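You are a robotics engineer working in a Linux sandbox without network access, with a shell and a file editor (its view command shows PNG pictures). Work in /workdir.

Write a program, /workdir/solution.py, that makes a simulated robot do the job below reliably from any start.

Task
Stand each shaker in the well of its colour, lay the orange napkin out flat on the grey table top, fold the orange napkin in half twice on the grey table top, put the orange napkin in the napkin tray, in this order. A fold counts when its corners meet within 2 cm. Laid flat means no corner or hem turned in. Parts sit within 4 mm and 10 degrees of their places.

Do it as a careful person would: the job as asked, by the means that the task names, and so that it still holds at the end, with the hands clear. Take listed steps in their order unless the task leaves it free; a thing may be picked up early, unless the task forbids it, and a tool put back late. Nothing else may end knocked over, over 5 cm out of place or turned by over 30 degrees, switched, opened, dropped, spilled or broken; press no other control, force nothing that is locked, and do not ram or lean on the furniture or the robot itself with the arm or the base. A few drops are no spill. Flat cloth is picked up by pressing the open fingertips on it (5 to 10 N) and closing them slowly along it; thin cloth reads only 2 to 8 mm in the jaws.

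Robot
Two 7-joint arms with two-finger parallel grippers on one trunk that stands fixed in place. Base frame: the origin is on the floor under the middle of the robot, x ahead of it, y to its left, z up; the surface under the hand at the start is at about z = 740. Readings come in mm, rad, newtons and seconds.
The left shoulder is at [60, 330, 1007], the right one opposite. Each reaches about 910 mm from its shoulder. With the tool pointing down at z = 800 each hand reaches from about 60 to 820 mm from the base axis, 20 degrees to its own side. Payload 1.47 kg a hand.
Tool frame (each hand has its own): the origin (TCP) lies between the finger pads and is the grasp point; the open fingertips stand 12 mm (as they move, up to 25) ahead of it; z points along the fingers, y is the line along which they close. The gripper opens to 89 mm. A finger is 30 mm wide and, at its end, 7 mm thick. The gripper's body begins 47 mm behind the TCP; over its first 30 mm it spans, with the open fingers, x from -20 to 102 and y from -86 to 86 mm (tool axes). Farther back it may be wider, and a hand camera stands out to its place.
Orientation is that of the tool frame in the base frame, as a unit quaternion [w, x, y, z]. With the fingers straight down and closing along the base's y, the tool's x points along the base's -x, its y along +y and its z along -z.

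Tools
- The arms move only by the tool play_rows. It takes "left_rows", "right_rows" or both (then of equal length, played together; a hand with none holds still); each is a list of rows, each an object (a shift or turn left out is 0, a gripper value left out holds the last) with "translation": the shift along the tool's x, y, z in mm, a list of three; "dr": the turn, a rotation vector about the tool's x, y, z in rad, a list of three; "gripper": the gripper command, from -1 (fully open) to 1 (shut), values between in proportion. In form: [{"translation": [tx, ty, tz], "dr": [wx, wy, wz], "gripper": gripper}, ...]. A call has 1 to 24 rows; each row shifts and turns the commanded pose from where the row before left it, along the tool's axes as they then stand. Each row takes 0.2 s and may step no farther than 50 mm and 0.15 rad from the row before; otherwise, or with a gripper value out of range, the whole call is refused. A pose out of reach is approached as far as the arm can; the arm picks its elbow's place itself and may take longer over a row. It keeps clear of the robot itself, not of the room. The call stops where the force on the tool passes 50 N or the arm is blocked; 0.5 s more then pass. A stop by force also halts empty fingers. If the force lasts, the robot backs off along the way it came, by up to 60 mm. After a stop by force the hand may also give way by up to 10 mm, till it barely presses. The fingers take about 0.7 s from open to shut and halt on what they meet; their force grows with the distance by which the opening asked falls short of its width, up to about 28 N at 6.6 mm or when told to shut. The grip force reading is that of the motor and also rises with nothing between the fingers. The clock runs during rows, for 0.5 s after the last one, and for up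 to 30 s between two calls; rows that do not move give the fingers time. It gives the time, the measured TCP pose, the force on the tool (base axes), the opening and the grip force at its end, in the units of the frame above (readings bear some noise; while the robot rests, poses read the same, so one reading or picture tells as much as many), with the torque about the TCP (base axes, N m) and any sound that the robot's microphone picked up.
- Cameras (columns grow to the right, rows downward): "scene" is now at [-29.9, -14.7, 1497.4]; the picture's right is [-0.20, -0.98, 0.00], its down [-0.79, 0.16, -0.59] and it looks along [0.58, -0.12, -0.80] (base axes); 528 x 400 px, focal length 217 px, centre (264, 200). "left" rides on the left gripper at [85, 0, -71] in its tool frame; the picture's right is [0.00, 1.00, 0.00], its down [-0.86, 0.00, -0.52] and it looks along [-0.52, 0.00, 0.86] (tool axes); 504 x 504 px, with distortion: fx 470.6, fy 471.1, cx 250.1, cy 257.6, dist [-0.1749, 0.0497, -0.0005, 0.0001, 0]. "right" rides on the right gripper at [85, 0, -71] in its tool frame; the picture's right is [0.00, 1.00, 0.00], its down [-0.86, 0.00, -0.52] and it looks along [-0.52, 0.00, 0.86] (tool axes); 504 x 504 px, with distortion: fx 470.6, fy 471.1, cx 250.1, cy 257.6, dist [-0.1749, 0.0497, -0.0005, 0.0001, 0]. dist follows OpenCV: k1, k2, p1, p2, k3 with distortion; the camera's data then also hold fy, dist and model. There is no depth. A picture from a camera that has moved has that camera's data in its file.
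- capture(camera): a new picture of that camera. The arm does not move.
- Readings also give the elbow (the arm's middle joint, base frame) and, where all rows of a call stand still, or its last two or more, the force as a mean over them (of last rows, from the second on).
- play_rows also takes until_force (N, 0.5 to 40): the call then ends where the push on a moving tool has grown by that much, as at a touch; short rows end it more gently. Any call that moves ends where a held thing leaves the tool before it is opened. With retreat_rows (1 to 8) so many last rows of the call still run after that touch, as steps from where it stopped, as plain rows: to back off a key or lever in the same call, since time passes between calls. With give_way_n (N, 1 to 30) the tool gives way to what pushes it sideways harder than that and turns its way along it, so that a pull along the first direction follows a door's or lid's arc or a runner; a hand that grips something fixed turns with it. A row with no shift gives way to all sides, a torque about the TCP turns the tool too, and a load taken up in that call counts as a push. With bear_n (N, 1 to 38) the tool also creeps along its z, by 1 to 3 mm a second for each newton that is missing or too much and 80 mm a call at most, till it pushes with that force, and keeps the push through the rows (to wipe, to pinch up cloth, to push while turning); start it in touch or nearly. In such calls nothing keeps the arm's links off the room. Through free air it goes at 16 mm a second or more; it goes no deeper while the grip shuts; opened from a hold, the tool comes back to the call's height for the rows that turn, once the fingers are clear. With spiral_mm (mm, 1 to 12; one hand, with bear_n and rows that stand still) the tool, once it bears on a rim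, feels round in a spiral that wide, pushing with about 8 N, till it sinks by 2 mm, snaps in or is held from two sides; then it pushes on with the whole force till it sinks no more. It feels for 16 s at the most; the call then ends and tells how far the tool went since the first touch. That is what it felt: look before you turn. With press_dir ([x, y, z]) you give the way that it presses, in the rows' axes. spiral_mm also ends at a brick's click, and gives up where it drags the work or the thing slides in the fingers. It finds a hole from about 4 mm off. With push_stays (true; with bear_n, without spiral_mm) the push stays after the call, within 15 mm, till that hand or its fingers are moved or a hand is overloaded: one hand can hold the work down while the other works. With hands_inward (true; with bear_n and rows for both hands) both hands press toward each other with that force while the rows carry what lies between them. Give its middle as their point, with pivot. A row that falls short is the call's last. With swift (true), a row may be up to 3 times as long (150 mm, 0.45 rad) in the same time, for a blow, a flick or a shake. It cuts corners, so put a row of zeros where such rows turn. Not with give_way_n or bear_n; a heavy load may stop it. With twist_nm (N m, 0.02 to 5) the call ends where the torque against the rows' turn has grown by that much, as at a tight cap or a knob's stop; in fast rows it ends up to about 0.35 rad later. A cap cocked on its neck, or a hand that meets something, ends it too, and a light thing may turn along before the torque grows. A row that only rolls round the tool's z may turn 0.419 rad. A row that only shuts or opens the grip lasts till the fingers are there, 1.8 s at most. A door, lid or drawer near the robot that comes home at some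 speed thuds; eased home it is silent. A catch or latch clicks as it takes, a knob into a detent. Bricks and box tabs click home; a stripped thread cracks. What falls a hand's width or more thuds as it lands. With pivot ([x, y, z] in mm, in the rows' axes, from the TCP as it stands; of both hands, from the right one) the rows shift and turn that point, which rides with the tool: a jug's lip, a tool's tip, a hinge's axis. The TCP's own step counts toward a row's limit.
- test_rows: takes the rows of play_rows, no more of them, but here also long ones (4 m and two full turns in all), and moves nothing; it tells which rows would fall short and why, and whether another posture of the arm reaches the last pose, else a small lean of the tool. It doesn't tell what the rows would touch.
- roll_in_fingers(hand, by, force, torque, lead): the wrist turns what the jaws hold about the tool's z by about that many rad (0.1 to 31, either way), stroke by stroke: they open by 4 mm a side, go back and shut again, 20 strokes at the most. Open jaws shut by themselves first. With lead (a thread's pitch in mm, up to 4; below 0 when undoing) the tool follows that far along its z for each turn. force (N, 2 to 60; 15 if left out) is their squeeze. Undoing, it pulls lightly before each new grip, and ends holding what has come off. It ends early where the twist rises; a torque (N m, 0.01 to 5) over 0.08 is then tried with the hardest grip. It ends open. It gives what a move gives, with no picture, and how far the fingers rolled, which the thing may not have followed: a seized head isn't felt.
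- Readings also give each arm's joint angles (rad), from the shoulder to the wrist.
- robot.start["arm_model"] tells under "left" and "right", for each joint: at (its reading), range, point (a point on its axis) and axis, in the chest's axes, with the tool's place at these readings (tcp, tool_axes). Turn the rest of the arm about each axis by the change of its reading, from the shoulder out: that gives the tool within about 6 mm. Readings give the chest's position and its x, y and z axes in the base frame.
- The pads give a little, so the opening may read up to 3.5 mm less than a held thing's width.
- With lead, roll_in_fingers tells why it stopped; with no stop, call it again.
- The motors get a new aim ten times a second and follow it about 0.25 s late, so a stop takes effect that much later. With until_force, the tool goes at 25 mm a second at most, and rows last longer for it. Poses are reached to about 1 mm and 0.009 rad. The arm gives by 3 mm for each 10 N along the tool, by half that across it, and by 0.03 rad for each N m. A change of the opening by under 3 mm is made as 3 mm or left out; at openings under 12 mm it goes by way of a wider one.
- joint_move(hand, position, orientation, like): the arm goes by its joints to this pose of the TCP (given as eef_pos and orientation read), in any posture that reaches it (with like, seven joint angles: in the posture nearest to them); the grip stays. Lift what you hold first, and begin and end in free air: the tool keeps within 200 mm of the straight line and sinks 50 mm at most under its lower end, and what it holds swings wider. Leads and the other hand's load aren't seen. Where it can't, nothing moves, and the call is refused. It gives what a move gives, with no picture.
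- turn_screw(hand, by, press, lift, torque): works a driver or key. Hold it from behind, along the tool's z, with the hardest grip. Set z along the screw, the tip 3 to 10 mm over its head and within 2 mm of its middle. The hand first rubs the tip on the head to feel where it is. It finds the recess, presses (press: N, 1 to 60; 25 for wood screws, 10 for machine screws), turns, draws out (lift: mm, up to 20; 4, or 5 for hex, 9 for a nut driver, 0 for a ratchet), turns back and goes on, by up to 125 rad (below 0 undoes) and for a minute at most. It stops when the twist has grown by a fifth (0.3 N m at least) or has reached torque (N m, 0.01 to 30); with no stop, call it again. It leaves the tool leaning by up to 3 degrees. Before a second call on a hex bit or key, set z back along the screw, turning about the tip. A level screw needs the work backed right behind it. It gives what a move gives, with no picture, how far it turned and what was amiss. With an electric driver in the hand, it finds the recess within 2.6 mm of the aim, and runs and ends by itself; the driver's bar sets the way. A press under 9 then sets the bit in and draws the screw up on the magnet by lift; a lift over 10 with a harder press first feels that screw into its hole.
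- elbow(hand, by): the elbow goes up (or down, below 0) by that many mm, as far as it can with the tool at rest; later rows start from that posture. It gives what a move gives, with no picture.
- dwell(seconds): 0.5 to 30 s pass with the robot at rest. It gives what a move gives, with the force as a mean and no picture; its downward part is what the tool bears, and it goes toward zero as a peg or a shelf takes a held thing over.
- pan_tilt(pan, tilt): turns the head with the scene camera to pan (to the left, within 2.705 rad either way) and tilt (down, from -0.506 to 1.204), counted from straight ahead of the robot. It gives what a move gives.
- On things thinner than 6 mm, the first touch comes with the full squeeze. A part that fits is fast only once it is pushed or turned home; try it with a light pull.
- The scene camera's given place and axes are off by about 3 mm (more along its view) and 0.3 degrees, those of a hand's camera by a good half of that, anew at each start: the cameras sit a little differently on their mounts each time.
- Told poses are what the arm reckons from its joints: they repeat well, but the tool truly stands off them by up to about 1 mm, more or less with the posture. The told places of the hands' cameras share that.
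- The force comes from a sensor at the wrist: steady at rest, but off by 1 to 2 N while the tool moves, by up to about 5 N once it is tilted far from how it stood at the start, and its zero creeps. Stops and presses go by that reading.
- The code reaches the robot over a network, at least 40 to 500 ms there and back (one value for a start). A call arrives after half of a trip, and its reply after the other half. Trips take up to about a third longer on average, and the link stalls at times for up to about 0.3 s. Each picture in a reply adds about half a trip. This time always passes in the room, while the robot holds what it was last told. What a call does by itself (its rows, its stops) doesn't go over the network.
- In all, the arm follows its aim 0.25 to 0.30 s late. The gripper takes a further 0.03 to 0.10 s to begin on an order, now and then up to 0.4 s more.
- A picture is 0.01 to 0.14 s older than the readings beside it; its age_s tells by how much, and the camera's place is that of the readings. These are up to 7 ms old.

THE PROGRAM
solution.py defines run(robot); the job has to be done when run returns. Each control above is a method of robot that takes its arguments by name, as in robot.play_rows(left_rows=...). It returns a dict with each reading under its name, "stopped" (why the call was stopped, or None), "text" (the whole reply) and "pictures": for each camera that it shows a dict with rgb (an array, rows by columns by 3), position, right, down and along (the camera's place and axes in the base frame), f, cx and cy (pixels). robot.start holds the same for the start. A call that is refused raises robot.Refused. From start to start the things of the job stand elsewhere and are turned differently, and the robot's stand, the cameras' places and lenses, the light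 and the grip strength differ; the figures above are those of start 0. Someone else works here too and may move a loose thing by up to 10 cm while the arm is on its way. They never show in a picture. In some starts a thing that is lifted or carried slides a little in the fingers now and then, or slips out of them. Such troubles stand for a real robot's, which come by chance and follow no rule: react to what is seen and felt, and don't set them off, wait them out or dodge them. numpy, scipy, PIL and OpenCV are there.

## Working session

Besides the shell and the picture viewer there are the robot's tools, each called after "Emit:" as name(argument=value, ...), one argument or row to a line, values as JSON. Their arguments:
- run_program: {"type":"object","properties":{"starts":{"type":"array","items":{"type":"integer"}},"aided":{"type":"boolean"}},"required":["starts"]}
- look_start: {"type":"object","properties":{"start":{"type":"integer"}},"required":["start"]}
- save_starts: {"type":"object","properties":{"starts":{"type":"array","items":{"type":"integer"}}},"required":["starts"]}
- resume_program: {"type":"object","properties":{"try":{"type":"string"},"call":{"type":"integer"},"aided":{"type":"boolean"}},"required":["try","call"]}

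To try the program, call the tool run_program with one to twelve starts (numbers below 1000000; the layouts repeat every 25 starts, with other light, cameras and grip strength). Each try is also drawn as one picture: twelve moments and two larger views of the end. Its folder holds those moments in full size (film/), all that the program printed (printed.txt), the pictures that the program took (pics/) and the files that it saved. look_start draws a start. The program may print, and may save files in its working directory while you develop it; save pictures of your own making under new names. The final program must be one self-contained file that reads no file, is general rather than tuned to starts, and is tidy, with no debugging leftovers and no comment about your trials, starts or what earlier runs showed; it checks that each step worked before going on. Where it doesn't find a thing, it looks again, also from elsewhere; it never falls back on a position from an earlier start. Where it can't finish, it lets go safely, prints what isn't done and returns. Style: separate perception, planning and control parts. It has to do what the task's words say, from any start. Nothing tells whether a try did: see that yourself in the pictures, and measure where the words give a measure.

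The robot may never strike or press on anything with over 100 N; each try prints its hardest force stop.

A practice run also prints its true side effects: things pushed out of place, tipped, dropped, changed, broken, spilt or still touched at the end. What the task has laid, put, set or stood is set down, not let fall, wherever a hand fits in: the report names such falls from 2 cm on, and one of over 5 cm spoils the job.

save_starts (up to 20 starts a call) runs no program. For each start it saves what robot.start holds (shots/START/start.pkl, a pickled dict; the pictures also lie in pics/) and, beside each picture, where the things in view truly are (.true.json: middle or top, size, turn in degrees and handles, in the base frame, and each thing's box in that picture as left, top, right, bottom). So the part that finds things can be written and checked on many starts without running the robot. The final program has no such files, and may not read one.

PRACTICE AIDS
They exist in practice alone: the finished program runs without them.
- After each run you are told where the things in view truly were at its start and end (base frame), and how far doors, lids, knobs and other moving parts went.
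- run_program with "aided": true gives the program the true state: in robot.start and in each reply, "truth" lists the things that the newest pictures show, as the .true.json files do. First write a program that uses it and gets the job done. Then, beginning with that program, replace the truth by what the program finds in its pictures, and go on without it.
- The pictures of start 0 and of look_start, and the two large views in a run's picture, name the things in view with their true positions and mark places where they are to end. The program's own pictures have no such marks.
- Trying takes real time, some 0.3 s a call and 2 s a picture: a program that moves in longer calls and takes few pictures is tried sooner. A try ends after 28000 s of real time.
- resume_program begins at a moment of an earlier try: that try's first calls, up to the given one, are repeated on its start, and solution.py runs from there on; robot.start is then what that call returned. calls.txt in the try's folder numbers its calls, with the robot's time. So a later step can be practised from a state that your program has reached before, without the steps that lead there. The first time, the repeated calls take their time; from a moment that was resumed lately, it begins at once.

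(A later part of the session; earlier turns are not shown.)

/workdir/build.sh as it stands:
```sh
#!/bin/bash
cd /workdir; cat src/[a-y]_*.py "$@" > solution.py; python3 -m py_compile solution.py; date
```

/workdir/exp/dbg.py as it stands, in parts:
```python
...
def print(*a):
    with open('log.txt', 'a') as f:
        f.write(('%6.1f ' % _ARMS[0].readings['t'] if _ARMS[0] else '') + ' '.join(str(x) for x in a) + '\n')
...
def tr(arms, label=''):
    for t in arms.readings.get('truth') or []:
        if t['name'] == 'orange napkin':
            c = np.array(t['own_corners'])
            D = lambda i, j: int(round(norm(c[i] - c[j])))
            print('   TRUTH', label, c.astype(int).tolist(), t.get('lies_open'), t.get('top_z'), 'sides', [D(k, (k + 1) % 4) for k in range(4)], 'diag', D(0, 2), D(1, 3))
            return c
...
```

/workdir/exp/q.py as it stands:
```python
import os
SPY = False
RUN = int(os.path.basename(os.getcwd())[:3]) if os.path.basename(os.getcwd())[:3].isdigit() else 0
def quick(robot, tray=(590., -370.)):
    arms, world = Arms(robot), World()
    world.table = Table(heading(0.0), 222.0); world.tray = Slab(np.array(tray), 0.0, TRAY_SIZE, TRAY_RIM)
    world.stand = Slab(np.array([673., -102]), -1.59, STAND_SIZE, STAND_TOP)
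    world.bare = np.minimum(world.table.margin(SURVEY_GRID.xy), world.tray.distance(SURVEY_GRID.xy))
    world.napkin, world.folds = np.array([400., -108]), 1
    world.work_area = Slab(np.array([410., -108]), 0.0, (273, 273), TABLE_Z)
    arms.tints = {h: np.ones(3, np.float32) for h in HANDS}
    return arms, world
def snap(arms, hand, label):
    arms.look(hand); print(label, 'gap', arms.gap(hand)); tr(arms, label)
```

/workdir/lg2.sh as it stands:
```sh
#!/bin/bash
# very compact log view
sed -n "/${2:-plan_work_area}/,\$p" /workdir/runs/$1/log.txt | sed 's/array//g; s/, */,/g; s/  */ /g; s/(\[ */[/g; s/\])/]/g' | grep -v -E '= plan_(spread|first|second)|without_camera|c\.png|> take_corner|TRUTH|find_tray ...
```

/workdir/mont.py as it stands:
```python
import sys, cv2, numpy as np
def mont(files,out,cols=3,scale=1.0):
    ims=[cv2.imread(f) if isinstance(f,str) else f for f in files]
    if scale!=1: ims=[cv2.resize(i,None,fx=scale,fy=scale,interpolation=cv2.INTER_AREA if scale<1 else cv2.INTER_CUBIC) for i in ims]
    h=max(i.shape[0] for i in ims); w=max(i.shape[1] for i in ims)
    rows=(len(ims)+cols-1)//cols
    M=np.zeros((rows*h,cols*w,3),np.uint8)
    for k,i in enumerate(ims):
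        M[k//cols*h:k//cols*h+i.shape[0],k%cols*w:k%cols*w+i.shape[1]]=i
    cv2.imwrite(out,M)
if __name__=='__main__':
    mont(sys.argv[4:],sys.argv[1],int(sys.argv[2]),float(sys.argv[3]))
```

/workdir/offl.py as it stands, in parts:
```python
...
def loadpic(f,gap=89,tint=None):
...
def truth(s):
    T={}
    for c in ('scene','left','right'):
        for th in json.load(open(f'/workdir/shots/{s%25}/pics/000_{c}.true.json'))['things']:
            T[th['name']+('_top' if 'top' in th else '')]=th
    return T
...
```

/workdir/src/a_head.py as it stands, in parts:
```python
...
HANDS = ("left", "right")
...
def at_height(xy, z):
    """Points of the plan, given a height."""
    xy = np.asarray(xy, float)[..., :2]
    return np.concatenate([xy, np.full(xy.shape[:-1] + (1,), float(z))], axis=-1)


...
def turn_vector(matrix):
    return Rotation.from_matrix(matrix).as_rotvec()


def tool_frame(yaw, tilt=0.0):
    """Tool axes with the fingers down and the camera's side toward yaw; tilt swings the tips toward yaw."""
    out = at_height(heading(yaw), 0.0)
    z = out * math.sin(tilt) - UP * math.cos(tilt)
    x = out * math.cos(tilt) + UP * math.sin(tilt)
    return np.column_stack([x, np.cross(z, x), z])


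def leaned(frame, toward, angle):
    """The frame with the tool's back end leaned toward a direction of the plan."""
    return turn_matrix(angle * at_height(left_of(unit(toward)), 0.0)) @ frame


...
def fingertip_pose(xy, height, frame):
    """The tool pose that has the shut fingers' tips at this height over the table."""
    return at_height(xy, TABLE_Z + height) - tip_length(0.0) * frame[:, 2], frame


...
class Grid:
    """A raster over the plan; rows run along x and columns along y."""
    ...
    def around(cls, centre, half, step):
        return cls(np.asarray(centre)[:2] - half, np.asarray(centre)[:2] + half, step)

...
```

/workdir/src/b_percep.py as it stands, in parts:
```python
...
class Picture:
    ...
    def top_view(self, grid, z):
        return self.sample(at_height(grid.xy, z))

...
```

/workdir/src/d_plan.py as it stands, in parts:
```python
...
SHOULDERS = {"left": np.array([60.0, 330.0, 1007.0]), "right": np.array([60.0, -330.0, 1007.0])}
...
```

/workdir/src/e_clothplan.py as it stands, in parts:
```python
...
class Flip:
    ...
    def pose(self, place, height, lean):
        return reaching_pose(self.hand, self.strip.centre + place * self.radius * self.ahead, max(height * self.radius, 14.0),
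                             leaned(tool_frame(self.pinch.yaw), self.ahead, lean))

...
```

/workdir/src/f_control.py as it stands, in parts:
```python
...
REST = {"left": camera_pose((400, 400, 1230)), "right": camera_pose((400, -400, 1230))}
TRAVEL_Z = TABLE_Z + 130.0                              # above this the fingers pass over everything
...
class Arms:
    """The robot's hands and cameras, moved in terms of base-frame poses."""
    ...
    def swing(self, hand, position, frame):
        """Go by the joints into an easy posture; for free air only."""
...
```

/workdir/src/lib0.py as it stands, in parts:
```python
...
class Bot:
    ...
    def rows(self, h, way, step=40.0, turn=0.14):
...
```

```bash
cd /workdir && cat > t20.py <<'EOF'
from offl import *
ims=[]
for s in range(25):
    T=truth(s)
    n=T.get('orange napkin')
    best=None
    for cam in ('right','scene'):
        p=loadpic(f'/workdir/shots/{s}/pics/000_{cam}', tint=np.ones(3))
        c=np.array(n['centre'][:2])
        g=Grid.around(c,160,1.2)
        col,seen=p.top_view(g,745)
        if best is None: best=col.copy(); bs=seen
        else: best[~bs]=col[~bs]
    im=(np.clip(best,0,1)*255).astype(np.uint8)[::-1,::-1,::-1].copy()
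    def px(p):
        c=(np.array(p[:2])-g.low)/g.step
        return int(round((g.shape[1]-1-c[1]))),int(round((g.shape[0]-1-c[0])))
    for k,q in enumerate(n.get('own_corners',[])):
        cv2.circle(im,px(q),3,(255,0,0),1); cv2.putText(im,'%d:%d'%(k,q[2]-740),px(q),0,0.4,(0,0,0),1)
    cv2.putText(im,str(s),(2,12),0,0.5,(255,0,0),1)
    ims.append(im)
    print(s,np.array(n.get('own_corners',[])).astype(int).tolist())
from mont import mont
mont(ims,'m0.png',5)
EOF
python3 t20.py
```

```text
0 [[277, -294, 741], [265, -444, 743], [395, -493, 741], [396, -248, 741]]
1 [[298, -302, 741], [289, -447, 743], [497, -477, 749], [439, -286, 741]]
2 [[287, -282, 742], [277, -430, 743], [402, -436, 741], [391, -257, 741]]
3 [[270, -247, 741], [290, -402, 743], [429, -437, 741], [431, -249, 741]]
4 [[297, -309, 741], [283, -445, 742], [393, -457, 741], [381, -258, 741]]
5 [[311, -257, 741], [293, -422, 743], [419, -439, 745], [465, -257, 743]]
6 [[322, -294, 741], [294, -443, 743], [432, -479, 741], [455, -282, 741]]
7 [[277, -290, 741], [285, -437, 742], [418, -443, 741], [396, -261, 741]]
8 [[353, -253, 741], [361, -400, 742], [493, -409, 741], [452, -224, 741]]
9 [[335, -281, 741], [318, -434, 744], [413, -469, 741], [411, -260, 741]]
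10 [[311, -280, 741], [287, -435, 743], [442, -467, 741], [421, -270, 741]]
11 [[316, -278, 741], [263, -427, 742], [409, -487, 741], [401, -292, 743]]
12 [[337, -328, 741], [250, -456, 763], [376, -502, 741], [440, -331, 741]]
13 [[287, -253, 741], [248, -407, 743], [388, -432, 741], [374, -232, 741]]
14 [[295, -296, 759], [249, -442, 743], [396, -486, 741], [372, -272, 741]]
15 [[284, -275, 741], [269, -435, 743], [406, -472, 741], [417, -303, 741]]
16 [[268, -252, 741], [253, -412, 743], [388, -419, 741], [376, -207, 741]]
17 [[326, -283, 741], [288, -430, 743], [391, -483, 741], [439, -285, 741]]
18 [[393, -52, 750], [374, -214, 743], [541, -239, 741], [505, -92, 741]]
19 [[309, -245, 741], [271, -398, 743], [394, -449, 741], [438, -270, 741]]
20 [[312, -240, 741], [284, -396, 743], [419, -432, 748], [405, -233, 741]]
21 [[298, -271, 741], [289, -424, 754], [399, -413, 741], [424, -256, 741]]
22 [[376, -305, 748], [326, -451, 745], [402, -476, 741], [475, -295, 741]]
23 [[406, -155, 741], [416, -294, 742], [513, -300, 741], [493, -86, 741]]
24 [[296, -286, 741], [260, -437, 748], [391, -466, 741], [405, -292, 741]]
```

View /workdir/m0.png

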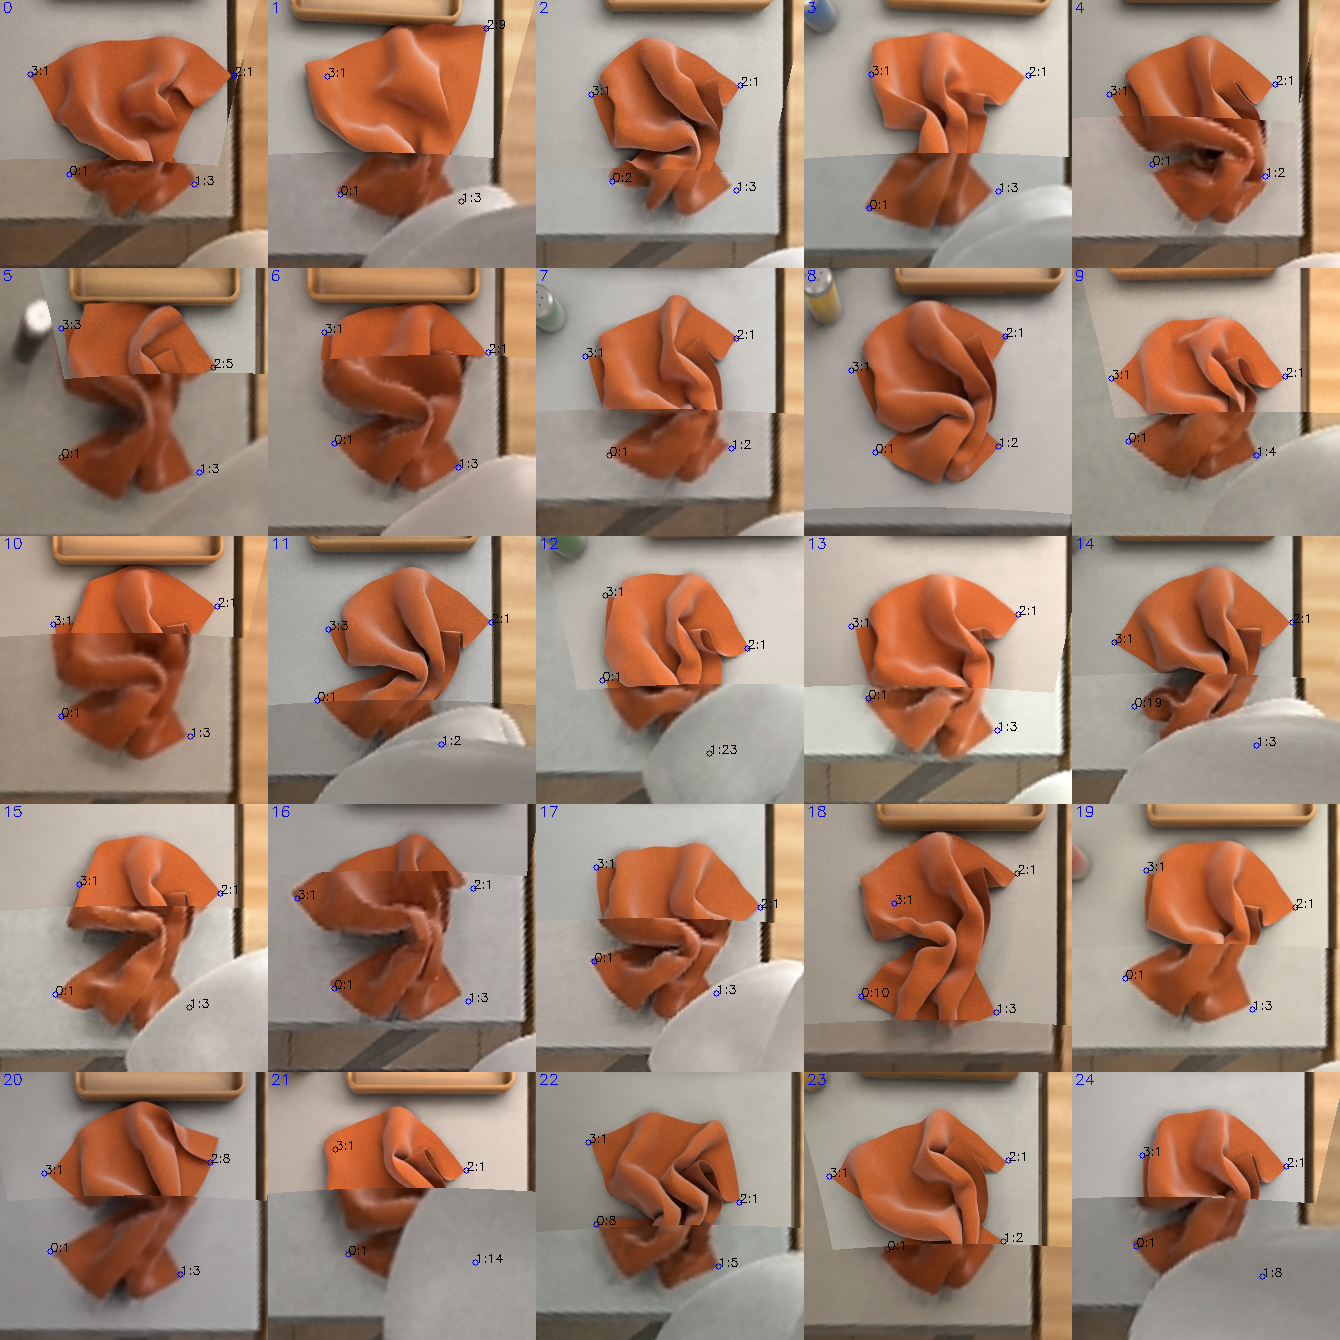

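```bash
cd /workdir && for d in runs/024* runs/025* runs/028*; do echo == $d; ./lg2.sh $(basename $d) | sed '/make_fold/q' | head -40; done | cut -c1-130
```

```text
== runs/024_start1
== runs/024_start3
 133.5 = plan_work_area Slab(centre=[418.,-100.],yaw=0.0,size=(273.0,273.0),top=740.0)
 133.5 > spread_napkin call 91 []
 140.0 n0140.png area 0.381 len [220.6 178.9 237.5 68.8] gaps [ 7.2 24.5 18.4 4.1] rag 41.7
 140.0 > hang_and_lay call 93 []
 154.4 rub l:38.0>0.0=1.5
 166.6 rub r:38.0>0.0=2.0
 175.1 = pull_taut 220.3064575050762
 188.0 rub l:0.0>40.0=40.5 r:0.0>40.0=40.0
 192.5 n0192.png area 0.972 len [275. 271.8 262.5 269.8] gaps [11.9 3. 10.2 16.5] rag 13.2
 192.5 > smooth_corner call 117 []
 201.5 rub r:16.0>42.0=42.0
 202.6 > smooth_corner call 122 []
 214.9 rub l:16.0>42.0=42.5
 216.0 > smooth_corner call 128 []
 229.4 rub r:16.0>42.0=42.5
 233.2 n0233.png area 0.999 len [272.6 271.6 269.1 272.8] gaps [1.4 1.5 0.7 1.1] rag 4.4
 236.0 n0236.png area 0.998 len [272.6 271.4 268.6 273.2] gaps [1.6 1.6 1.7 1. ] rag 4.9
 240.1 n0240.png area 0.998 len [272.5 271.7 269.1 272.6] gaps [1.2 2. 0.5 0.7] rag 4.2
 240.1 > make_fold call 140 []
== runs/024_start5
 171.8 = plan_work_area Slab(centre=[418.,-100.],yaw=0.0,size=(273.0,273.0),top=740.0)
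 171.8 > spread_napkin call 98 []
 178.0 n0178.png area 0.383 len [215.4 161.7 228.3 102.7] gaps [ 3.8 21.2 23. 4.4] rag 47.9
 178.0 > hang_and_lay call 100 []
 191.9 rub l:38.0>0.0=1.6
 203.8 rub r:38.0>0.0=2.0
 213.5 = pull_taut 226.6564575050762
 225.4 rub l:0.0>40.0=40.4 r:0.0>40.0=40.0
 229.8 n0229.png area 0.906 len [238.7 261.5 264.7 274.4] gaps [ 2.5 0.2 13.4 9. ] rag 15.9
 229.8 > hang_and_lay call 125 []
 247.0 rub l:44.0>0.0=2.0
 259.2 rub r:44.0>0.0=2.0
 269.9 = pull_taut 210.22904050710667
 282.1 rub l:0.0>40.0=40.0 r:0.0>40.0=40.4
 286.7 n0286.png area 0.890 len [216.6 272.6 276.2 271.7] gaps [ 3.5 5.8 12.6 7.4] rag 8.6
 286.7 > draw_out call 151 [2]
 286.7 Trying again: no plan
 286.7 > let_go call 151 []
 290.6 n0290.png area 0.891 len [216.6 272.7 276.4 271.7] gaps [ 3.6 5.5 12.9 7.5] rag 8.7
 290.6 > hang_and_lay call 155 []
 304.3 rub l:44.0>0.0=0.0
 319.1 rub l:44.0>0.0=6.0
 322.7 Trying again: the napkin's corner is not where it lay
 322.7 > let_go call 169 []
 329.3 n0329.png area 0.903 len [237.6 270.4 276.5 266.7] gaps [ 5.2 1.8 17.4 37.6] rag 26.7
 329.3 > hang_and_lay call 174 []
 343.4 rub l:44.0>0.0=2.4
 359.3 rub r:44.0>0.0=5.6
 363.1 STOPPED stopped in row 14 (right hand): the held thing left the tool; the commanded pose is now the measured one
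 363.1 Trying again: the napkin has slipped from the right hand
 363.1 > let_go call 187 []
 363.9 STOPPED stopped in row 1 (right hand): the held thing left the tool; the commanded pose is now the measured one
 370.2 n0370.png area 0.241 len [160.9 122.7 128.9 156.1] gaps [27.9 1.5 24.3 9.4] rag 23.3
 370.2 > hang_and_lay call 192 []
 376.4 Trying again: the napkin's corner is not where it lay
 376.4 > let_go call 195 []
 379.9 TROUBLE Traceback (most recent call last):
 File "solution.py",line 1656,in run
 do_napkin(arms,world)
 ~~~~~~~~~^^^^^^^^^^^^^
== runs/024_start6
 146.9 = plan_work_area Slab(centre=[410.,-100.],yaw=0.0,size=(273.0,273.0),top=740.0)
 146.9 > spread_napkin call 95 []
 152.7 n0152.png area 0.413 len [243.1 165.8 174.4 143. ] gaps [21.6 23.9 23.2 5.9] rag 40.7
 152.7 > hang_and_lay call 97 []
 167.2 rub l:38.0>0.0=1.1
 168.8 Trying again: the napkin has slipped from the left hand
 168.8 > let_go call 104 []
 175.7 n0175.png area 0.424 len [249.8 166.1 170.9 149. ] gaps [20.6 29.1 17.7 21.1] rag 38.0
 175.7 > hang_and_lay call 108 []
 190.2 rub l:38.0>0.0=1.9
 202.1 rub r:38.0>0.0=1.9
 210.5 = pull_taut 213.2064575050762
 222.7 rub l:0.0>40.0=39.6 r:0.0>40.0=40.0
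 227.1 n0227.png area 0.967 len [277.9 273.9 254.8 266.4] gaps [5.4 3.5 0.8 8.7] rag 7.5
 227.1 > hang_and_lay call 131 []
 233.1 Trying again: the napkin's corner is not where it lay
 233.1 > let_go call 134 []
 238.9 n0238.png area 0.967 len [278. 273.8 254.5 266.3] gaps [5.4 3.1 0.3 8.1] rag 7.4
 238.9 > hang_and_lay call 138 []
 252.4 rub l:44.0>0.0=1.9
 264.3 rub r:44.0>0.0=1.9
 275.0 = pull_taut 213.30404050710666
 286.9 rub l:0.0>40.0=40.0 r:0.0>40.0=40.3
 291.2 n0291.png area 0.971 len [254.6 273.5 270.3 275.8] gaps [3.4 1.2 4.9 4.3] rag 4.2
 291.2 > hang_and_lay call 164 []
 304.8 rub l:44.0>0.0=1.1
 306.0 Trying again: the napkin has slipped from the left hand
 306.0 > let_go call 171 []
 311.8 n0311.png area 0.970 len [255.7 272. 272.6 274.6] gaps [3.3 1.8 6.9 5.9] rag 6.9
 311.8 > hang_and_lay call 175 []
 324.9 rub l:44.0>0.0=1.9
 337.2 rub r:44.0>0.0=0.0
 351.5 rub r:44.0>0.0=1.5
 360.9 = pull_taut 203.72904050710667
 373.2 rub l:0.0>40.0=40.0 r:0.0>40.0=39.6
 374.2 TROUBLE Traceback (most recent call last):
 File "solution.py",line 1656,in run
 do_napkin(arms,world)
 ~~~~~~~~~^^^^^^^^^^^^^
 File "solution.py",line 1558,in do_napkin
== runs/025_start1
 189.7 = plan_work_area Slab(centre=[378.,-84.],yaw=0.0,size=(273.0,273.0),top=740.0)
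 189.7 > spread_napkin call 131 []
 196.4 n0196.png area 0.471 len [276.4 234.3 183.8 111.6] gaps [22.1 18.8 20.2 11.5] rag 32.5
 196.4 > hang_and_lay call 133 []
 210.2 rub l:40.0>0.0=2.0
 222.3 rub r:40.0>0.0=0.9
 227.3 rub r:0.0>40.0=40.3
 237.7 rub r:48.0>0.0=9.9
 244.6 = pull_taut 181.8322151001587
 252.2 Trying again: the right hand has fallen short with the napkin: None
 252.2 > let_go call 156 []
 258.6 n0258.png area 0.433 cut len [220.6 162.7 271.5 99.1] gaps [9.2 1. 1.4 4.6] rag 13.6
 260.9 n0260.png area 0.811 len [245.6 227.9 263.9 253.5] gaps [15.1 4.6 1.9 9.3] rag 17.9
 260.9 > hang_and_lay call 163 []
 272.2 rub r:48.0>0.0=2.3
 283.9 rub l:48.0>0.0=2.3
 290.5 = pull_taut 183.6006133823605
 304.7 rub l:0.0>56.0=56.3 r:0.0>56.0=55.7
 308.9 n0308.png area 0.954 len [277.8 266.8 250.9 269.4] gaps [5.5 3.9 3.9 7.5] rag 9.6
 308.9 > hang_and_lay call 185 []
 322.0 rub l:48.0>0.0=2.0
 332.8 rub r:48.0>0.0=1.2
 336.6 rub r:0.0>48.0=48.1
 345.6 rub r:56.0>0.0=2.0
 353.2 = pull_taut 187.82954557049504
 368.1 rub l:0.0>64.0=64.4 r:0.0>64.0=63.5
 372.4 n0372.png area 0.975 len [264.4 270. 267.6 273.4] gaps [4.9 3.4 4.3 4.3] rag 5.7
 375.2 n0375.png area 0.974 len [264.1 270.2 267.8 272.8] gaps [4.6 3.8 3.9 4.1] rag 5.8
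 379.1 n0379.png area 0.974 len [264.4 269.7 267.3 273.7] gaps [4.8 3.5 4.2 3.9] rag 5.8
 379.1 > make_fold call 219 []
== runs/025_start3
 206.2 = plan_work_area Slab(centre=[402.,-100.],yaw=0.0,size=(273.0,273.0),top=740.0)
 206.2 > spread_napkin call 123 []
 213.0 n0213.png area 0.381 len [220.6 178.8 237.3 68.9] gaps [ 7.4 24.7 18. 4.4] rag 41.8
 213.0 > hang_and_lay call 125 []
 228.0 rub l:40.0>0.0=1.5
 241.7 rub r:40.0>0.0=2.0
 251.8 = pull_taut 225.46381681795694
 267.2 rub l:0.0>48.0=48.0 r:0.0>48.0=48.8
 273.0 n0273.png area 0.980 len [276.1 270.3 261.4 271.6] gaps [ 2.6 3.3 7.8 11.5] rag 9.1
 273.0 > smooth_corner call 151 []
 286.2 rub l:16.0>42.0=42.5
 287.4 > smooth_corner call 157 []
 300.3 rub r:16.0>42.0=41.6
 304.1 n0304.png area 0.992 len [273.3 271.4 265.7 271.9] gaps [2.2 2.5 0.7 0.6] rag 7.6
 307.8 n0307.png area 0.994 len [273.1 271.5 266.4 272.8] gaps [2.3 1.8 2. 1.3] rag 6.7
 311.8 n0311.png area 0.993 len [273.3 271.3 265.7 272.4] gaps [2.1 2.5 0.4 1.2] rag 7.6
 311.8 > make_fold call 169 []
== runs/025_start5
 148.0 = plan_work_area Slab(centre=[418.,-108.],yaw=0.0,size=(273.0,273.0),top=740.0)
 148.0 > spread_napkin call 95 []
 153.4 n0153.png area 0.382 len [214.6 162.6 229.9 101. ] gaps [ 3.9 20.3 28.7 3.3] rag 47.7
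 153.4 > hang_and_lay call 97 []
 168.4 rub l:40.0>0.0=0.0
 172.7 rub l:0.0>40.0=40.4
 181.8 rub l:48.0>0.0=1.6
 194.1 rub r:40.0>0.0=2.0
 205.5 = pull_taut 223.15721510015868
 220.4 rub l:0.0>56.0=55.6 r:0.0>56.0=56.0
 224.7 n0224.png area 0.966 len [277.3 271.7 256.2 268.6] gaps [ 4.5 2.9 2.1 16.4] rag 12.7
 224.7 > hang_and_lay call 130 []
 237.6 rub l:48.0>0.0=2.4
 248.6 rub r:48.0>0.0=2.0
 256.6 = pull_taut 198.4256133823605
 272.0 rub l:0.0>56.0=56.0 r:0.0>56.0=56.8
 276.6 n0276.png area 0.950 len [260.1 260.5 267.8 276.8] gaps [ 4.1 6.6 7.5 16.1] rag 11.9
 276.6 > smooth_corner call 155 []
 285.4 rub r:16.0>42.0=42.0
 286.5 > smooth_corner call 160 []
 298.6 rub l:16.0>42.0=42.0
 299.6 > smooth_corner call 166 []
 312.1 rub r:16.0>42.0=42.4
 316.0 n0316.png area 0.976 len [269.7 265.1 268.1 273.1] gaps [3.8 0.2 4.3 6.6] rag 7.5
 316.0 > smooth_corner call 174 []
 324.9 rub r:16.0>42.0=42.4
 328.7 n0328.png area 0.977 len [268.2 266.1 268. 273.2] gaps [3.1 0.5 4.3 2.2] rag 6.5
 331.4 n0331.png area 0.977 len [268.2 265.9 267.8 273.2] gaps [2.8 0.2 4.2 2.1] rag 6.7
 335.2 n0335.png area 0.978 len [268.3 265.7 268.1 273.6] gaps [3. 0.6 4.3 2.5] rag 6.9
 335.2 > make_fold call 185 []
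== runs/025_start6
 241.8 = plan_work_area Slab(centre=[386.,-100.],yaw=0.0,size=(273.0,273.0),top=740.0)
 241.8 > spread_napkin call 140 []
 248.6 n0248.png area 0.414 len [248.5 165.5 170.7 144.9] gaps [21.3 28.2 20.3 8.1] rag 41.6
 248.6 > hang_and_lay call 142 []
 262.5 rub l:40.0>0.0=1.5
 273.8 rub r:40.0>0.0=1.9
 282.3 = pull_taut 217.01381681795692
 297.1 rub l:0.0>48.0=48.5 r:0.0>48.0=49.2
 302.9 n0302.png area 0.983 len [269.9 270.1 268. 275.9] gaps [24.1 2.9 1.1 10.8] rag 16.9
 302.9 > hang_and_lay call 167 []
 316.7 rub l:48.0>0.0=1.9
 327.8 rub r:48.0>0.0=1.5
 335.5 = pull_taut 192.9506133823605
 349.6 rub l:0.0>56.0=55.9 r:0.0>56.0=57.0
 354.6 n0354.png area 0.971 len [266.7 272.6 260.5 275.2] gaps [9.5 5.9 1.3 7. ] rag 7.6
 354.6 > smooth_corner call 191 []
 364.2 rub r:16.0>42.0=42.2
 365.3 > smooth_corner call 196 []
 374.7 rub r:16.0>42.0=42.5
 375.7 > smooth_corner call 201 []
 384.5 rub r:16.0>42.0=41.4
 388.1 n0388.png area 0.990 len [270.1 268.5 269.6 274.3] gaps [2.6 2.2 2.1 1.4] rag 4.1
 390.8 n0390.png area 0.991 len [270.3 268.7 269.6 274.4] gaps [2.9 1.9 2.2 1.1] rag 3.9
 394.7 n0394.png area 0.989 len [270.2 268.7 269.2 274.2] gaps [2.7 2.1 1.9 1.2] rag 4.6
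 394.7 > make_fold call 212 []
== runs/028_start18
== runs/028_start23
== runs/028_start7
== runs/028_start8
```

```bash
cd /workdir && sed -n '/plan_work_area/,/make_fold/p' runs/029_start10/log.txt | sed 's/array//g; s/, */,/g; s/  */ /g; s/(\[ */[/g; s/\])/]/g' | grep -v -E "plan_spread|carry" | cut -c1-230; python3 mont.py m0.png 5 0.8 $(ls runs/029_start10/n0[1-4]*.png | head -25)
```

```text
 128.2 = plan_work_area Slab(centre=[418.,-108.],yaw=0.0,size=(273.0,273.0),top=740.0)
 133.7 n0133.png area 0.403 len [220.6 152.1 209.1 126.6] gaps [15.9 15.2 33. 6.6] rag 25.4 rum 6333 mid [ 379.2 -361.6] [[285,-433],0.97),[439,-464],0.99),[417,-271],1.0),[310,-281],0.97)]
 133.7 TRUTH [[311,-280,741],[287,-435,743],[442,-467,741],[421,-270,741]] 0.42 787.0 sides [157,158,198,110] diag 228 213
 133.7 > hang_and_lay call 94 []
 135.9 > take_corner call 95 ['left',-0.04164671584069746]
 140.3 n0140c.png area 0.124 cut len [130.9 94.8 103.3 77.8] gaps [8.4 0.1 0.9 3.8] rag 23.9 rum 790 mid [ 329.4 -329. ] [[315,-280],0.95)]
 153.1 rub ('l',(40.0,0.0),[314.4,-304.1,766. ],2.0,[-0.1,-0.3,8. ])
 154.7 > take_corner call 101 ['right',-0.29104545385737923]
 157.2 n0157c.png area 0.118 cut len [102.4 78.3 124.3 80.8] gaps [ 4.8 2.6 0.9 17.7] rag 11.2 rum 2007 mid [ 317.2 -383. ] [[280,-431],0.97)]
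 165.0 rub ('r',(40.0,0.0),[290.1,-410.2,766.4],0.0,[1. ,0.2,6.2])
 169.2 rub ('r',(0.0,40.0),[289.8,-410.7,765.9],40.0,[0.6,-0.7,3.8])
 170.9 n0170c.png area 0.110 cut len [ 95.3 80.9 117. 79. ] gaps [ 2.2 1.5 0.6 16.6] rag 18.4 rum 1680 mid [ 316.2 -381.8] [[279,-423],0.95)]
 178.1 rub ('r',(48.0,0.0),[296.3,-393.5,766.7],11.3,[1.1,0.7,8. ])
 184.9 = pull_taut 199.0072151001587
 200.2 rub ('l',(0.0,56.0),[308.6,13. ,762.9],56.0,[0.3,0.7,1.7]) ('r',(0.0,56.0),[312. ,-228.8,763.3],56.0,[0.1,0.8,5.8])
 204.6 n0204.png area 0.657 len [239. 217.3 230.1 198.3] gaps [16.6 15.8 0.9 1.3] rag 14.3 rum 1964 mid [ 414.3 -138.2] [[500,-269],1.0),[542,-51],0.99),[306,-20],0.77)]
 204.6 TRUTH [[334,-16,753],[315,-228,741],[502,-271,741],[538,-54,761]] 0.66 775.0 sides [213,192,221,208] diag 306 284
 204.6 > hang_and_lay call 124 []
 207.3 > take_corner call 125 ['left',-0.9749537546666982]
 210.8 n0210c.png area 0.110 cut len [85.5 91.9 83.8 99.5] gaps [0.4 1.7 0.5 3.2] rag 2.2 rum 0 mid [495.4 -92.4] [[537,-47],1.0)]
 218.8 rub ('l',(40.0,0.0),[519.9,-65. ,765.4],1.7,[-1.3,0.7,9.1])
 220.4 > take_corner call 131 ['right',0.8960238259937006]
 224.2 n0224c.png area 0.101 cut len [85. 83.5 81.4 94.9] gaps [0.2 1. 0.5 2.1] rag 3.1 rum 273 mid [353.8 -64.4] [[314,-14],0.65)]
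 231.6 rub ('r',(40.0,0.0),[331.9,-29.2,766.8],2.0,[0.7,-0.2,5.8])
 238.6 = pull_taut 207.06381681795693
 253.7 rub ('l',(0.0,48.0),[309. ,12. ,763.4],48.7,[0.1,1.7,7.2]) ('r',(0.0,48.0),[307.4,-229.7,764.8],48.7,[0.1,1. ,6.8])
 259.3 n0259.png area 0.707 len [228.4 179.6 274.9 245. ] gaps [ 1.7 10.4 3.8 14.4] rag 16.4 rum 2491 mid [ 429.8 -104.8] [[571,-23],0.99)]
 259.3 TRUTH [[304,-212,770],[463,-225,741],[573,-23,741],[306,8,741]] 0.72 781.0 sides [162,230,269,222] diag 330 281
 259.3 > draw_out call 148 []
 263.2 > take_corner call 149 ['left',-0.9892995997204148]
 266.8 n0266c.png area 0.113 cut len [ 75.9 89.7 95.2 105.1] gaps [0.9 0.9 1.9 0.7] rag 1.5 rum 0 mid [524.1 -64. ] [[576,-25],0.97)]
 273.8 rub ('l',(48.0,0.0),[529.7,-56.6,765.5],1.7,[1.6,1.6,7.8])
 285.2 > let_go call 157 []
 294.9 n0294.png area 0.504 len [167.3 368.2 132.5 255.1] gaps [19. 53.5 37.4 27.2] rag 27.7 rum 3930 mid [444.3 -67.3] [[411,-161],0.55),[566,-203],0.83),[424,69],0.58),[321,44],0.93)]
 294.9 TRUTH [[560,-202,763],[425,-58,741],[321,42,758],[412,-162,741]] 0.5 773.0 sides [199,145,224,155] diag 342 105
 294.9 > hang_and_lay call 164 []
 294.9 > take_corner call 164 ['right',-0.8879670895197527]
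 297.7 n0297c.png area 0.148 cut len [ 52.2 114. 154.9 143.7] gaps [ 1.4 0.2 0.3 16.8] rag 19.9 rum 850 mid [ 449. -124.6] [[411,-161],0.43)]
 307.0 rub ('r',(40.0,0.0),[429.1,-144.2,766. ],2.3,[-0.7,0. ,9.4])
 308.4 > take_corner call 170 ['left',1.1657742848648605]
 311.4 n0311c.png area 0.106 cut len [ 69.1 116.1 92.1 87.5] gaps [0.7 4.2 1.4 9.1] rag 10.6 rum 140 mid [370.4 8.8] [[320,41],1.0)]
 319.6 rub ('l',(40.0,0.0),[342.3,28.6,765.8],1.7,[-0.6,-0.2,7.8])
 325.8 = pull_taut 204.36381681795694
 341.0 rub ('l',(0.0,48.0),[311.4,9.5,763.7],48.4,[0.3,-0.1,8.3]) ('r',(0.0,48.0),[324.2,-228.3,764.1],48.7,[-1. ,-0.4,6.7])
 346.0 n0346.png area 0.938 len [251.4 272. 272.8 265.6] gaps [ 9.3 3.1 15.2 14.5] rag 10.9 rum 193 mid [ 415.2 -128. ] [[289,-237],0.83),[543,-275],0.74),[291,11],0.63)]
 346.0 TRUTH [[538,-271,755],[545,-17,741],[293,3,763],[289,-240,741]] 0.93 763.0 sides [254,254,244,251] diag 368 340
 346.0 > hang_and_lay call 187 []
 348.7 > take_corner call 188 ['left',0.7552508465929386]
 352.0 n0352c.png area 0.117 cut len [98.8 96.3 91.8 86.9] gaps [1.7 0.6 4.7 5.4] rag 5.8 rum 0 mid [332.7 -32.8] []
 359.0 rub ('l',(48.0,0.0),[338.1,-33.9,765.8],2.0,[-1.7,0.8,8.2])
 360.4 > take_corner call 194 ['right',-0.981784608718896]
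 363.1 n0363c.png area 0.129 cut len [ 94.7 111.9 101.1 85.6] gaps [2.4 1.6 0.4 0. ] rag 3.5 rum 241 mid [ 330.6 -196.9] [[285,-236],0.86)]
 370.1 rub ('r',(48.0,0.0),[333.2,-200.1,766. ],2.3,[-0.5,-1. ,8.1])
 376.5 = pull_taut 186.3756133823605
 392.1 rub ('l',(0.0,56.0),[316.7,3.8,762.1],56.0,[0.9,-0.5,6.5]) ('r',(0.0,56.0),[314.6,-225.7,762.7],56.3,[-0.2,1.1,6.3])
 397.3 n0397.png area 0.909 len [265.6 266.3 248.1 262.6] gaps [16. 3.7 13.8 4.1] rag 13.6 rum 474 mid [ 404.4 -112.1] [[267,-217],0.93),[532,-252],0.98),[292,39],0.93)]
 397.3 TRUTH [[533,-254,744],[523,4,741],[291,38,741],[268,-219,745]] 0.9 758.0 sides [258,234,258,267] diag 379 339
 397.3 > hang_and_lay call 210 []
 400.1 > take_corner call 211 ['left',0.442936741064357]
 403.1 n0403c.png area 0.102 cut len [102.8 69. 92.3 83.9] gaps [1. 1. 1. 1.8] rag 7.1 rum 281 mid [332.2 -11.8] []
 410.1 rub ('l',(48.0,0.0),[317.1,-12.9,770.3],6.4,[-0.8,1.2,9.5])
 411.5 > take_corner call 217 ['right',-1.0444019786829837]
 414.4 n0414c.png area 0.122 cut len [ 89.2 117.6 82.4 95. ] gaps [4.7 2.3 0.6 0.5] rag 4.4 rum 0 mid [ 314.5 -180.5] [[267,-216],0.93)]
 421.6 rub ('r',(48.0,0.0),[318.5,-187.2,765.7],2.3,[-1.3,-2.2,11.9])
 429.3 = pull_taut 195.65061338236052
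 443.5 rub ('l',(0.0,56.0),[307.4,9.7,762.9],56.0,[0.2,0.1,7. ]) ('r',(0.0,56.0),[305.4,-225.6,763.1],56.3,[0.8,0.8,5. ])
 447.9 n0447.png area 0.961 len [267.3 269. 264.5 270.4] gaps [ 9.9 2.1 15.4 1.2] rag 11.3 rum 0 mid [ 407. -111.1] [[278,-236],0.95),[543,-245],1.0),[271,26],0.99)]
 447.9 TRUTH [[545,-247,744],[527,14,741],[269,27,741],[279,-240,744]] 0.96 757.0 sides [262,258,267,266] diag 389 355
 447.9 > smooth_corner call 234 []
 456.6 rub ('r',(16.0,42.0),[291.3,-232.1,765.1],41.5,[0.5,0.3,6.3])
 457.7 > smooth_corner call 240 []
 470.0 rub ('l',(16.0,44.77257022942294),[524. ,9.5,764.4],45.5,[-0.5,-1.2,6.3])
 474.4 n0474.png area 0.960 len [269.9 266.2 262.2 269.8] gaps [5.6 2.9 4.4 0.8] rag 5.3 rum 29 mid [ 406.7 -111.7] [[277,-240],1.0),[544,-246],1.0),[529,19],1.0),[270,26],0.9)]
 474.4 TRUTH [[545,-248,744],[532,20,741],[269,27,741],[276,-243,742]] 0.97 752.0 sides [268,263,270,269] diag 390 367
 477.0 n0477.png area 0.958 len [270.1 266.1 261.6 269.1] gaps [5.2 2.7 4.5 1.2] rag 5.8 rum 8 mid [ 407.9 -111.4] [[278,-239],1.0),[545,-246],1.0),[531,19],0.99),[271,27],0.85)]
 477.0 TRUTH [[545,-248,744],[532,20,741],[269,27,741],[276,-243,742]] 0.97 752.0 sides [268,263,270,269] diag 390 367
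 480.9 n0480.png area 0.961 len [270.3 265.7 262.3 270.6] gaps [5.9 3.2 4.4 0.7] rag 6.0 rum 11 mid [ 405.5 -113.1] [[275,-241],0.89),[543,-247],0.99),[528,17],0.88),[270,24],1.0)]
 480.9 TRUTH [[545,-248,744],[532,20,741],[269,27,741],[276,-243,742]] 0.97 752.0 sides [268,263,270,269] diag 390 367
 480.9 = without_camera_error Quad(corners=[[ 276.2,-246.3],[ 546.4,-247.8],[ 534.4,17.8],[ 272.5,23.5]])
 480.9 = plan_first_fold Fold(pinches={'left': Stroke(start=[404. ,3.6],end=[404. ,3.6],yaw=1.5999379439433463,gaps=(40.0,0.0)),'right': Stroke(start=[410.8,-230.1],end=[410.8,-230.1],yaw=-1.541654709646447,gaps=(40.0,0.0))},lead=
 480.9 > make_fold call 253 []
```

View /workdir/m0.png

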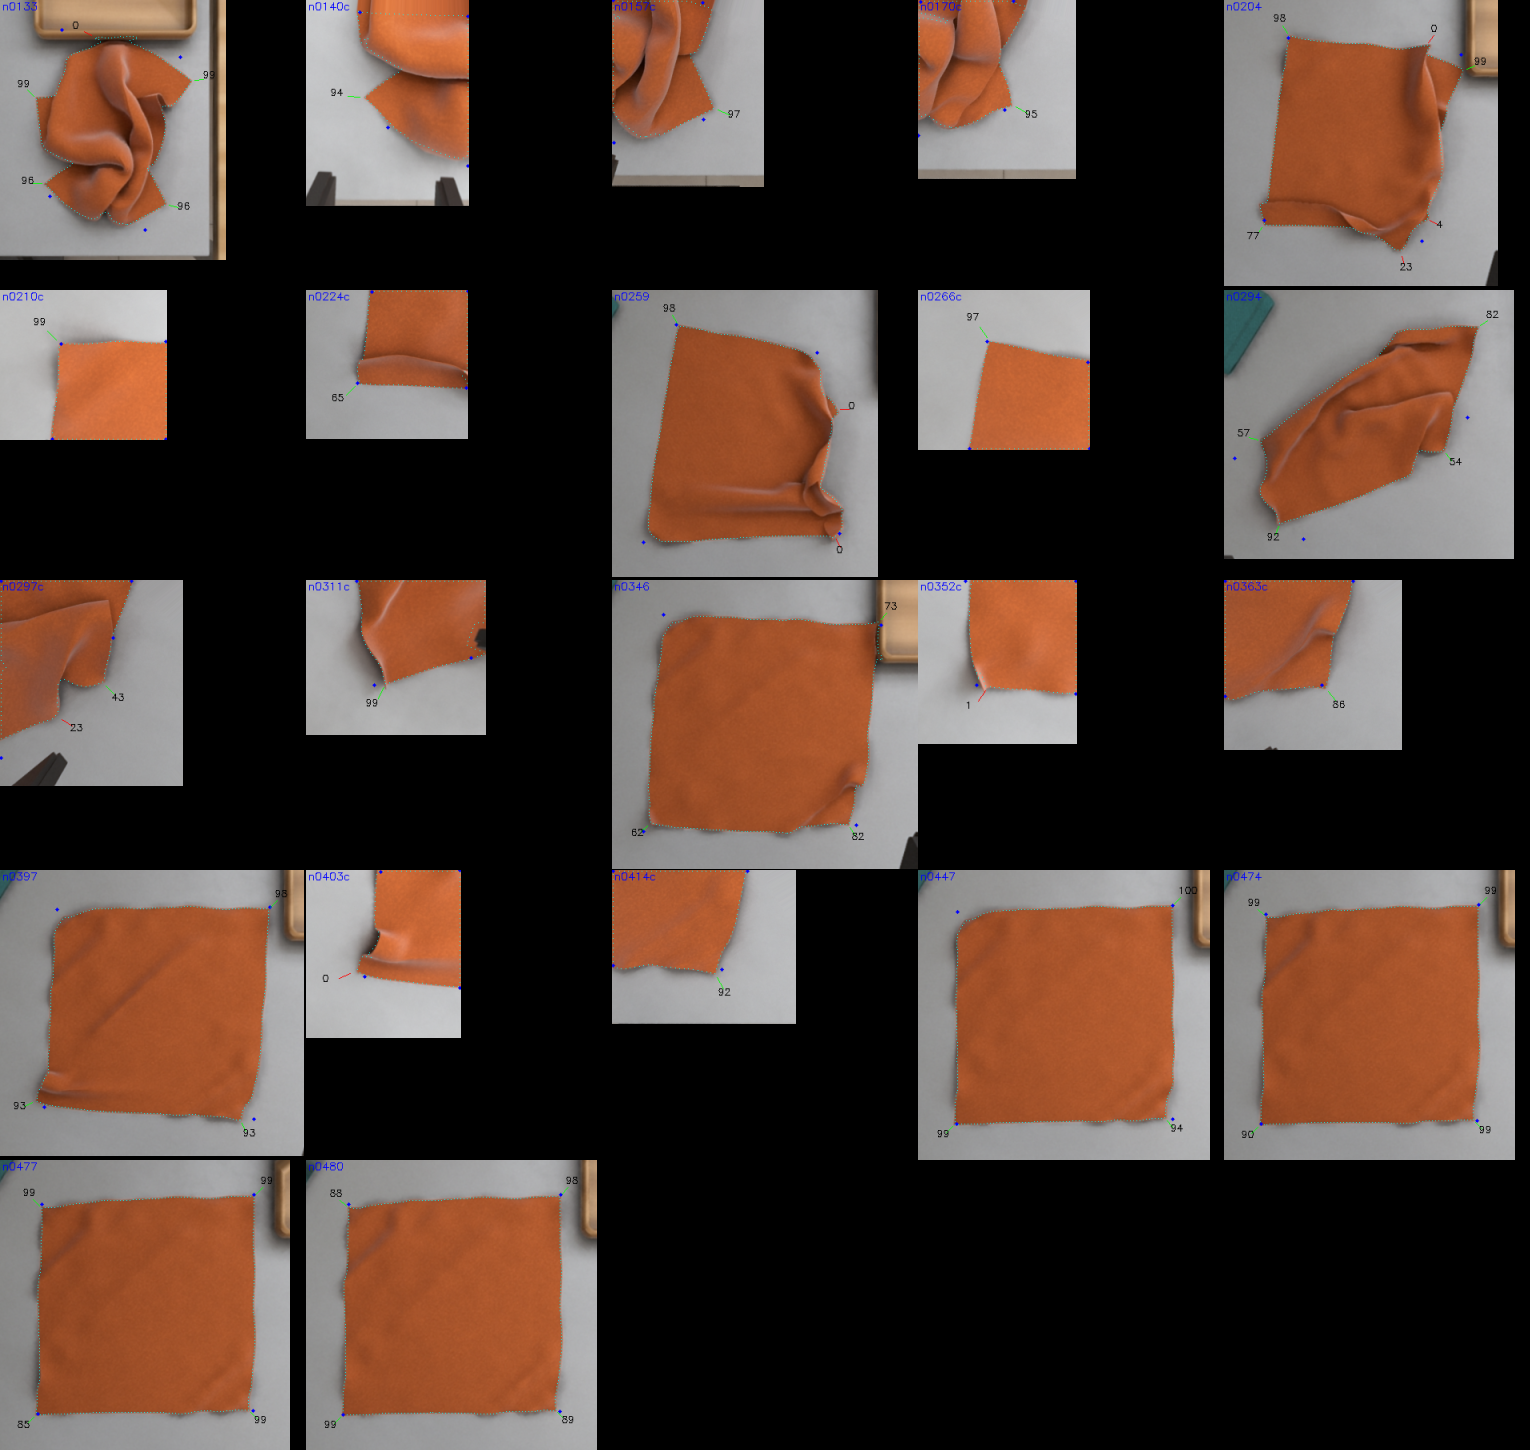

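```bash
cd /workdir && cp -r src src_bak6 && cat > exp/e30.py <<'EOF'
def run(robot):
    arms = Arms(robot)
    for hand in HANDS:
        arms.swing(hand, *REST[hand])
    hand = 'right'
    def test(steps):
        pos, frame = arms.pose(hand); rows = []
        for p, f in steps:
            rows.append({'translation': (frame.T @ (p - pos)).tolist(), 'dr': turn_vector(frame.T @ f).tolist()})
            pos, frame = p, f
        return robot.test_rows(**{hand + '_rows': rows})
    first = True
    for lean in (0.0, 0.15):
      for yaw in (-2.2, -1.4, -0.7, 0, 0.7, 1.4, 2.2):
        print('yaw', yaw, 'lean', lean)
        for x in (300, 280, 260, 240):
            line = ''
            for y in (-150, -230, -280, -330, -380, -420, -460):
                xy = np.array([x, y], float)
                f = leaned(tool_frame(yaw), xy - SHOULDERS[hand][:2], lean)
                p, _ = fingertip_pose(xy, 0.0, f)
                r = test([(at_height(p, TRAVEL_Z), f), (p, f)])
                t = r['text']
                if first or ('short' in t and yaw == -0.7 and x == 260): print({k: v for k, v in r.items() if k not in ('pictures',)})
                first = False
                line += ('B' if 'body' in t else 'J' if 'joint' in t.split('t:')[0] else 'x' if 'short by' in t else '.') + ('a' if 'another posture' in t and 'no other' not in t else ' ')
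            print('  ', x, line)
EOF
./build.sh exp/dbg.py exp/q.py exp/e30.py
```

```text
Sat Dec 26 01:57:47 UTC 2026
```

Emit:
run_program(
  starts=[11],
)

```text
start 11: the program ran to its end; ended at 78 s after 394 calls; force stops 0; side effects: none; picture: runs/054_start11/film.png
truly, at the start (base frame, mm): cruet stand middle [687.0, -94.0, 751.0], turned -92.0 degrees; paprika shaker middle [546.0, -92.0, 772.0], turned 19.0 degrees; garlic shaker middle [477.0, -152.0, 772.0], turned -160.0 degrees; parsley shaker middle [847.0, 10.0, 772.0], turned 87.0 degrees; pepper shaker middle [818.0, -173.0, 772.0], turned 37.0 degrees; sea salt shaker middle [598.0, 17.0, 772.0], turned -41.0 degrees; orange napkin middle [352.0, -380.0, 755.0], its own corners [[316.0, -278.0, 741.0], [263.0, -427.0, 742.0], [409.0, -487.0, 741.0], [401.0, -292.0, 743.0]], 39% lying open; grey table top top [580.0, 175.0, 740.0], turned 90.0 degrees; napkin tray top [590.0, -370.0, 745.0], turned -90.0 degrees; napkin tray middle [590.0, -370.0, 752.0], turned -90.0 degrees; teal t-shirt middle [491.0, 310.0, 742.0], its own corners (two of the hem, then the upper outer ends) [[259.0, 144.0, 742.0], [259.0, 477.0, 742.0], [606.0, 563.0, 743.0], [606.0, 58.0, 743.0]], the middle of its top edge [694.0, 310.0, 742.0], 100% lying open
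truly, at the end (base frame, mm): cruet stand middle [687.0, -94.0, 751.0], turned -92.0 degrees; paprika shaker middle [546.0, -92.0, 772.0], turned 19.0 degrees; garlic shaker middle [477.0, -152.0, 772.0], turned -160.0 degrees; parsley shaker middle [847.0, 10.0, 772.0], turned 87.0 degrees; pepper shaker middle [818.0, -173.0, 772.0], turned 37.0 degrees; sea salt shaker middle [598.0, 17.0, 772.0], turned -41.0 degrees; orange napkin middle [352.0, -380.0, 755.0], its own corners [[316.0, -278.0, 741.0], [263.0, -427.0, 742.0], [409.0, -487.0, 741.0], [401.0, -292.0, 743.0]], 39% lying open; grey table top top [580.0, 175.0, 740.0], turned 90.0 degrees; napkin tray top [590.0, -370.0, 745.0], turned -90.0 degrees; teal t-shirt middle [491.0, 310.0, 742.0], its own corners (two of the hem, then the upper outer ends) [[259.0, 144.0, 742.0], [259.0, 477.0, 742.0], [606.0, 563.0, 743.0], [606.0, 58.0, 743.0]], the middle of its top edge [694.0, 310.0, 742.0], 100% lying open; napkin tray middle [590.0, -370.0, 752.0], turned -90.0 degrees
```

```bash
cd /workdir; cut -c1-700 runs/054*/log.txt
```

```text
   7.5 yaw -2.2 lean 0.0
   7.5 {'stopped': None, 'text': 'every row is in reach', 'every row is in reach': ''}
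   7.5    300 . . . . . . . 
   7.5    280 . . . . . . . 
   7.5    260 . . . . . . . 
   7.5    240 . . Ba. . . . 
   7.5 yaw -1.4 lean 0.0
   7.5    300 . . . . . . . 
   7.5    280 . . . . . . . 
   7.5    260 . . . . . . . 
   7.5    240 . . . . . . . 
   7.5 yaw -0.7 lean 0.0
   7.5    300 . . . . . . . 
   7.5    280 . . . . . . . 
   7.5    260 . . . . . . . 
   7.5    240 . . . . . . . 
   7.5 yaw 0 lean 0.0
   7.5    300 . . . . . . . 
   7.5    280 . . . . . . . 
   7.5    260 . . . . . . . 
   7.5    240 . . . . . . . 
   7.5 yaw 0.7 lean 0.0
   7.5    300 . . . . . . . 
   7.5    280 . . . . . . . 
   7.5    260 . . . . . . . 
   7.5    240 . . . . . . . 
   7.5 yaw 1.4 lean 0.0
   7.5    300 . . . . . . . 
   7.5    280 . . . . . . . 
   7.5    260 . . . . . . . 
   7.5    240 . . . . . . . 
   7.5 yaw 2.2 lean 0.0
   7.5    300 . . . . . . . 
   7.5    280 . . . . . . . 
   7.5    260 . . . . . . . 
   7.5    240 . . . . . . . 
   7.5 yaw -2.2 lean 0.15
   7.5    300 . . . . . . . 
   7.5    280 . . . . . . . 
   7.5    260 . . . . . . . 
   7.5    240 . . . . . . . 
   7.5 yaw -1.4 lean 0.15
   7.5    300 . . . . . . . 
   7.5    280 . . . . . . . 
   7.5    260 . . . . . . . 
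   7.5    240 . . . . . . . 
   7.5 yaw -0.7 lean 0.15
   7.5    300 . . . . . . . 
   7.5    280 . . . . . . . 
   7.5    260 . . . . . . . 
   7.5    240 . . . . . . . 
   7.5 yaw 0 lean 0.15
   7.5    300 . . . . . . . 
   7.5    280 . . . . . . . 
   7.5    260 . . . . . . . 
   7.5    240 . . . . . . . 
   7.5 yaw 0.7 lean 0.15
   7.5    300 . . . . . . . 
   7.5    280 . . . . . . . 
   7.5    260 . . . . . . . 
   7.5    240 . . . . . . . 
   7.5 yaw 1.4 lean 0.15
   7.5    300 . . . . . . . 
   7.5    280 . . . . . . . 
   7.5    260 . . . . . . . 
   7.5    240 . . . . . . . 
   7.5 yaw 2.2 lean 0.15
   7.5    300 . . . . . . . 
   7.5    280 . . . . . . . 
   7.5    260 . . . . . . . 
   7.5    240 . . . . . . . 
```

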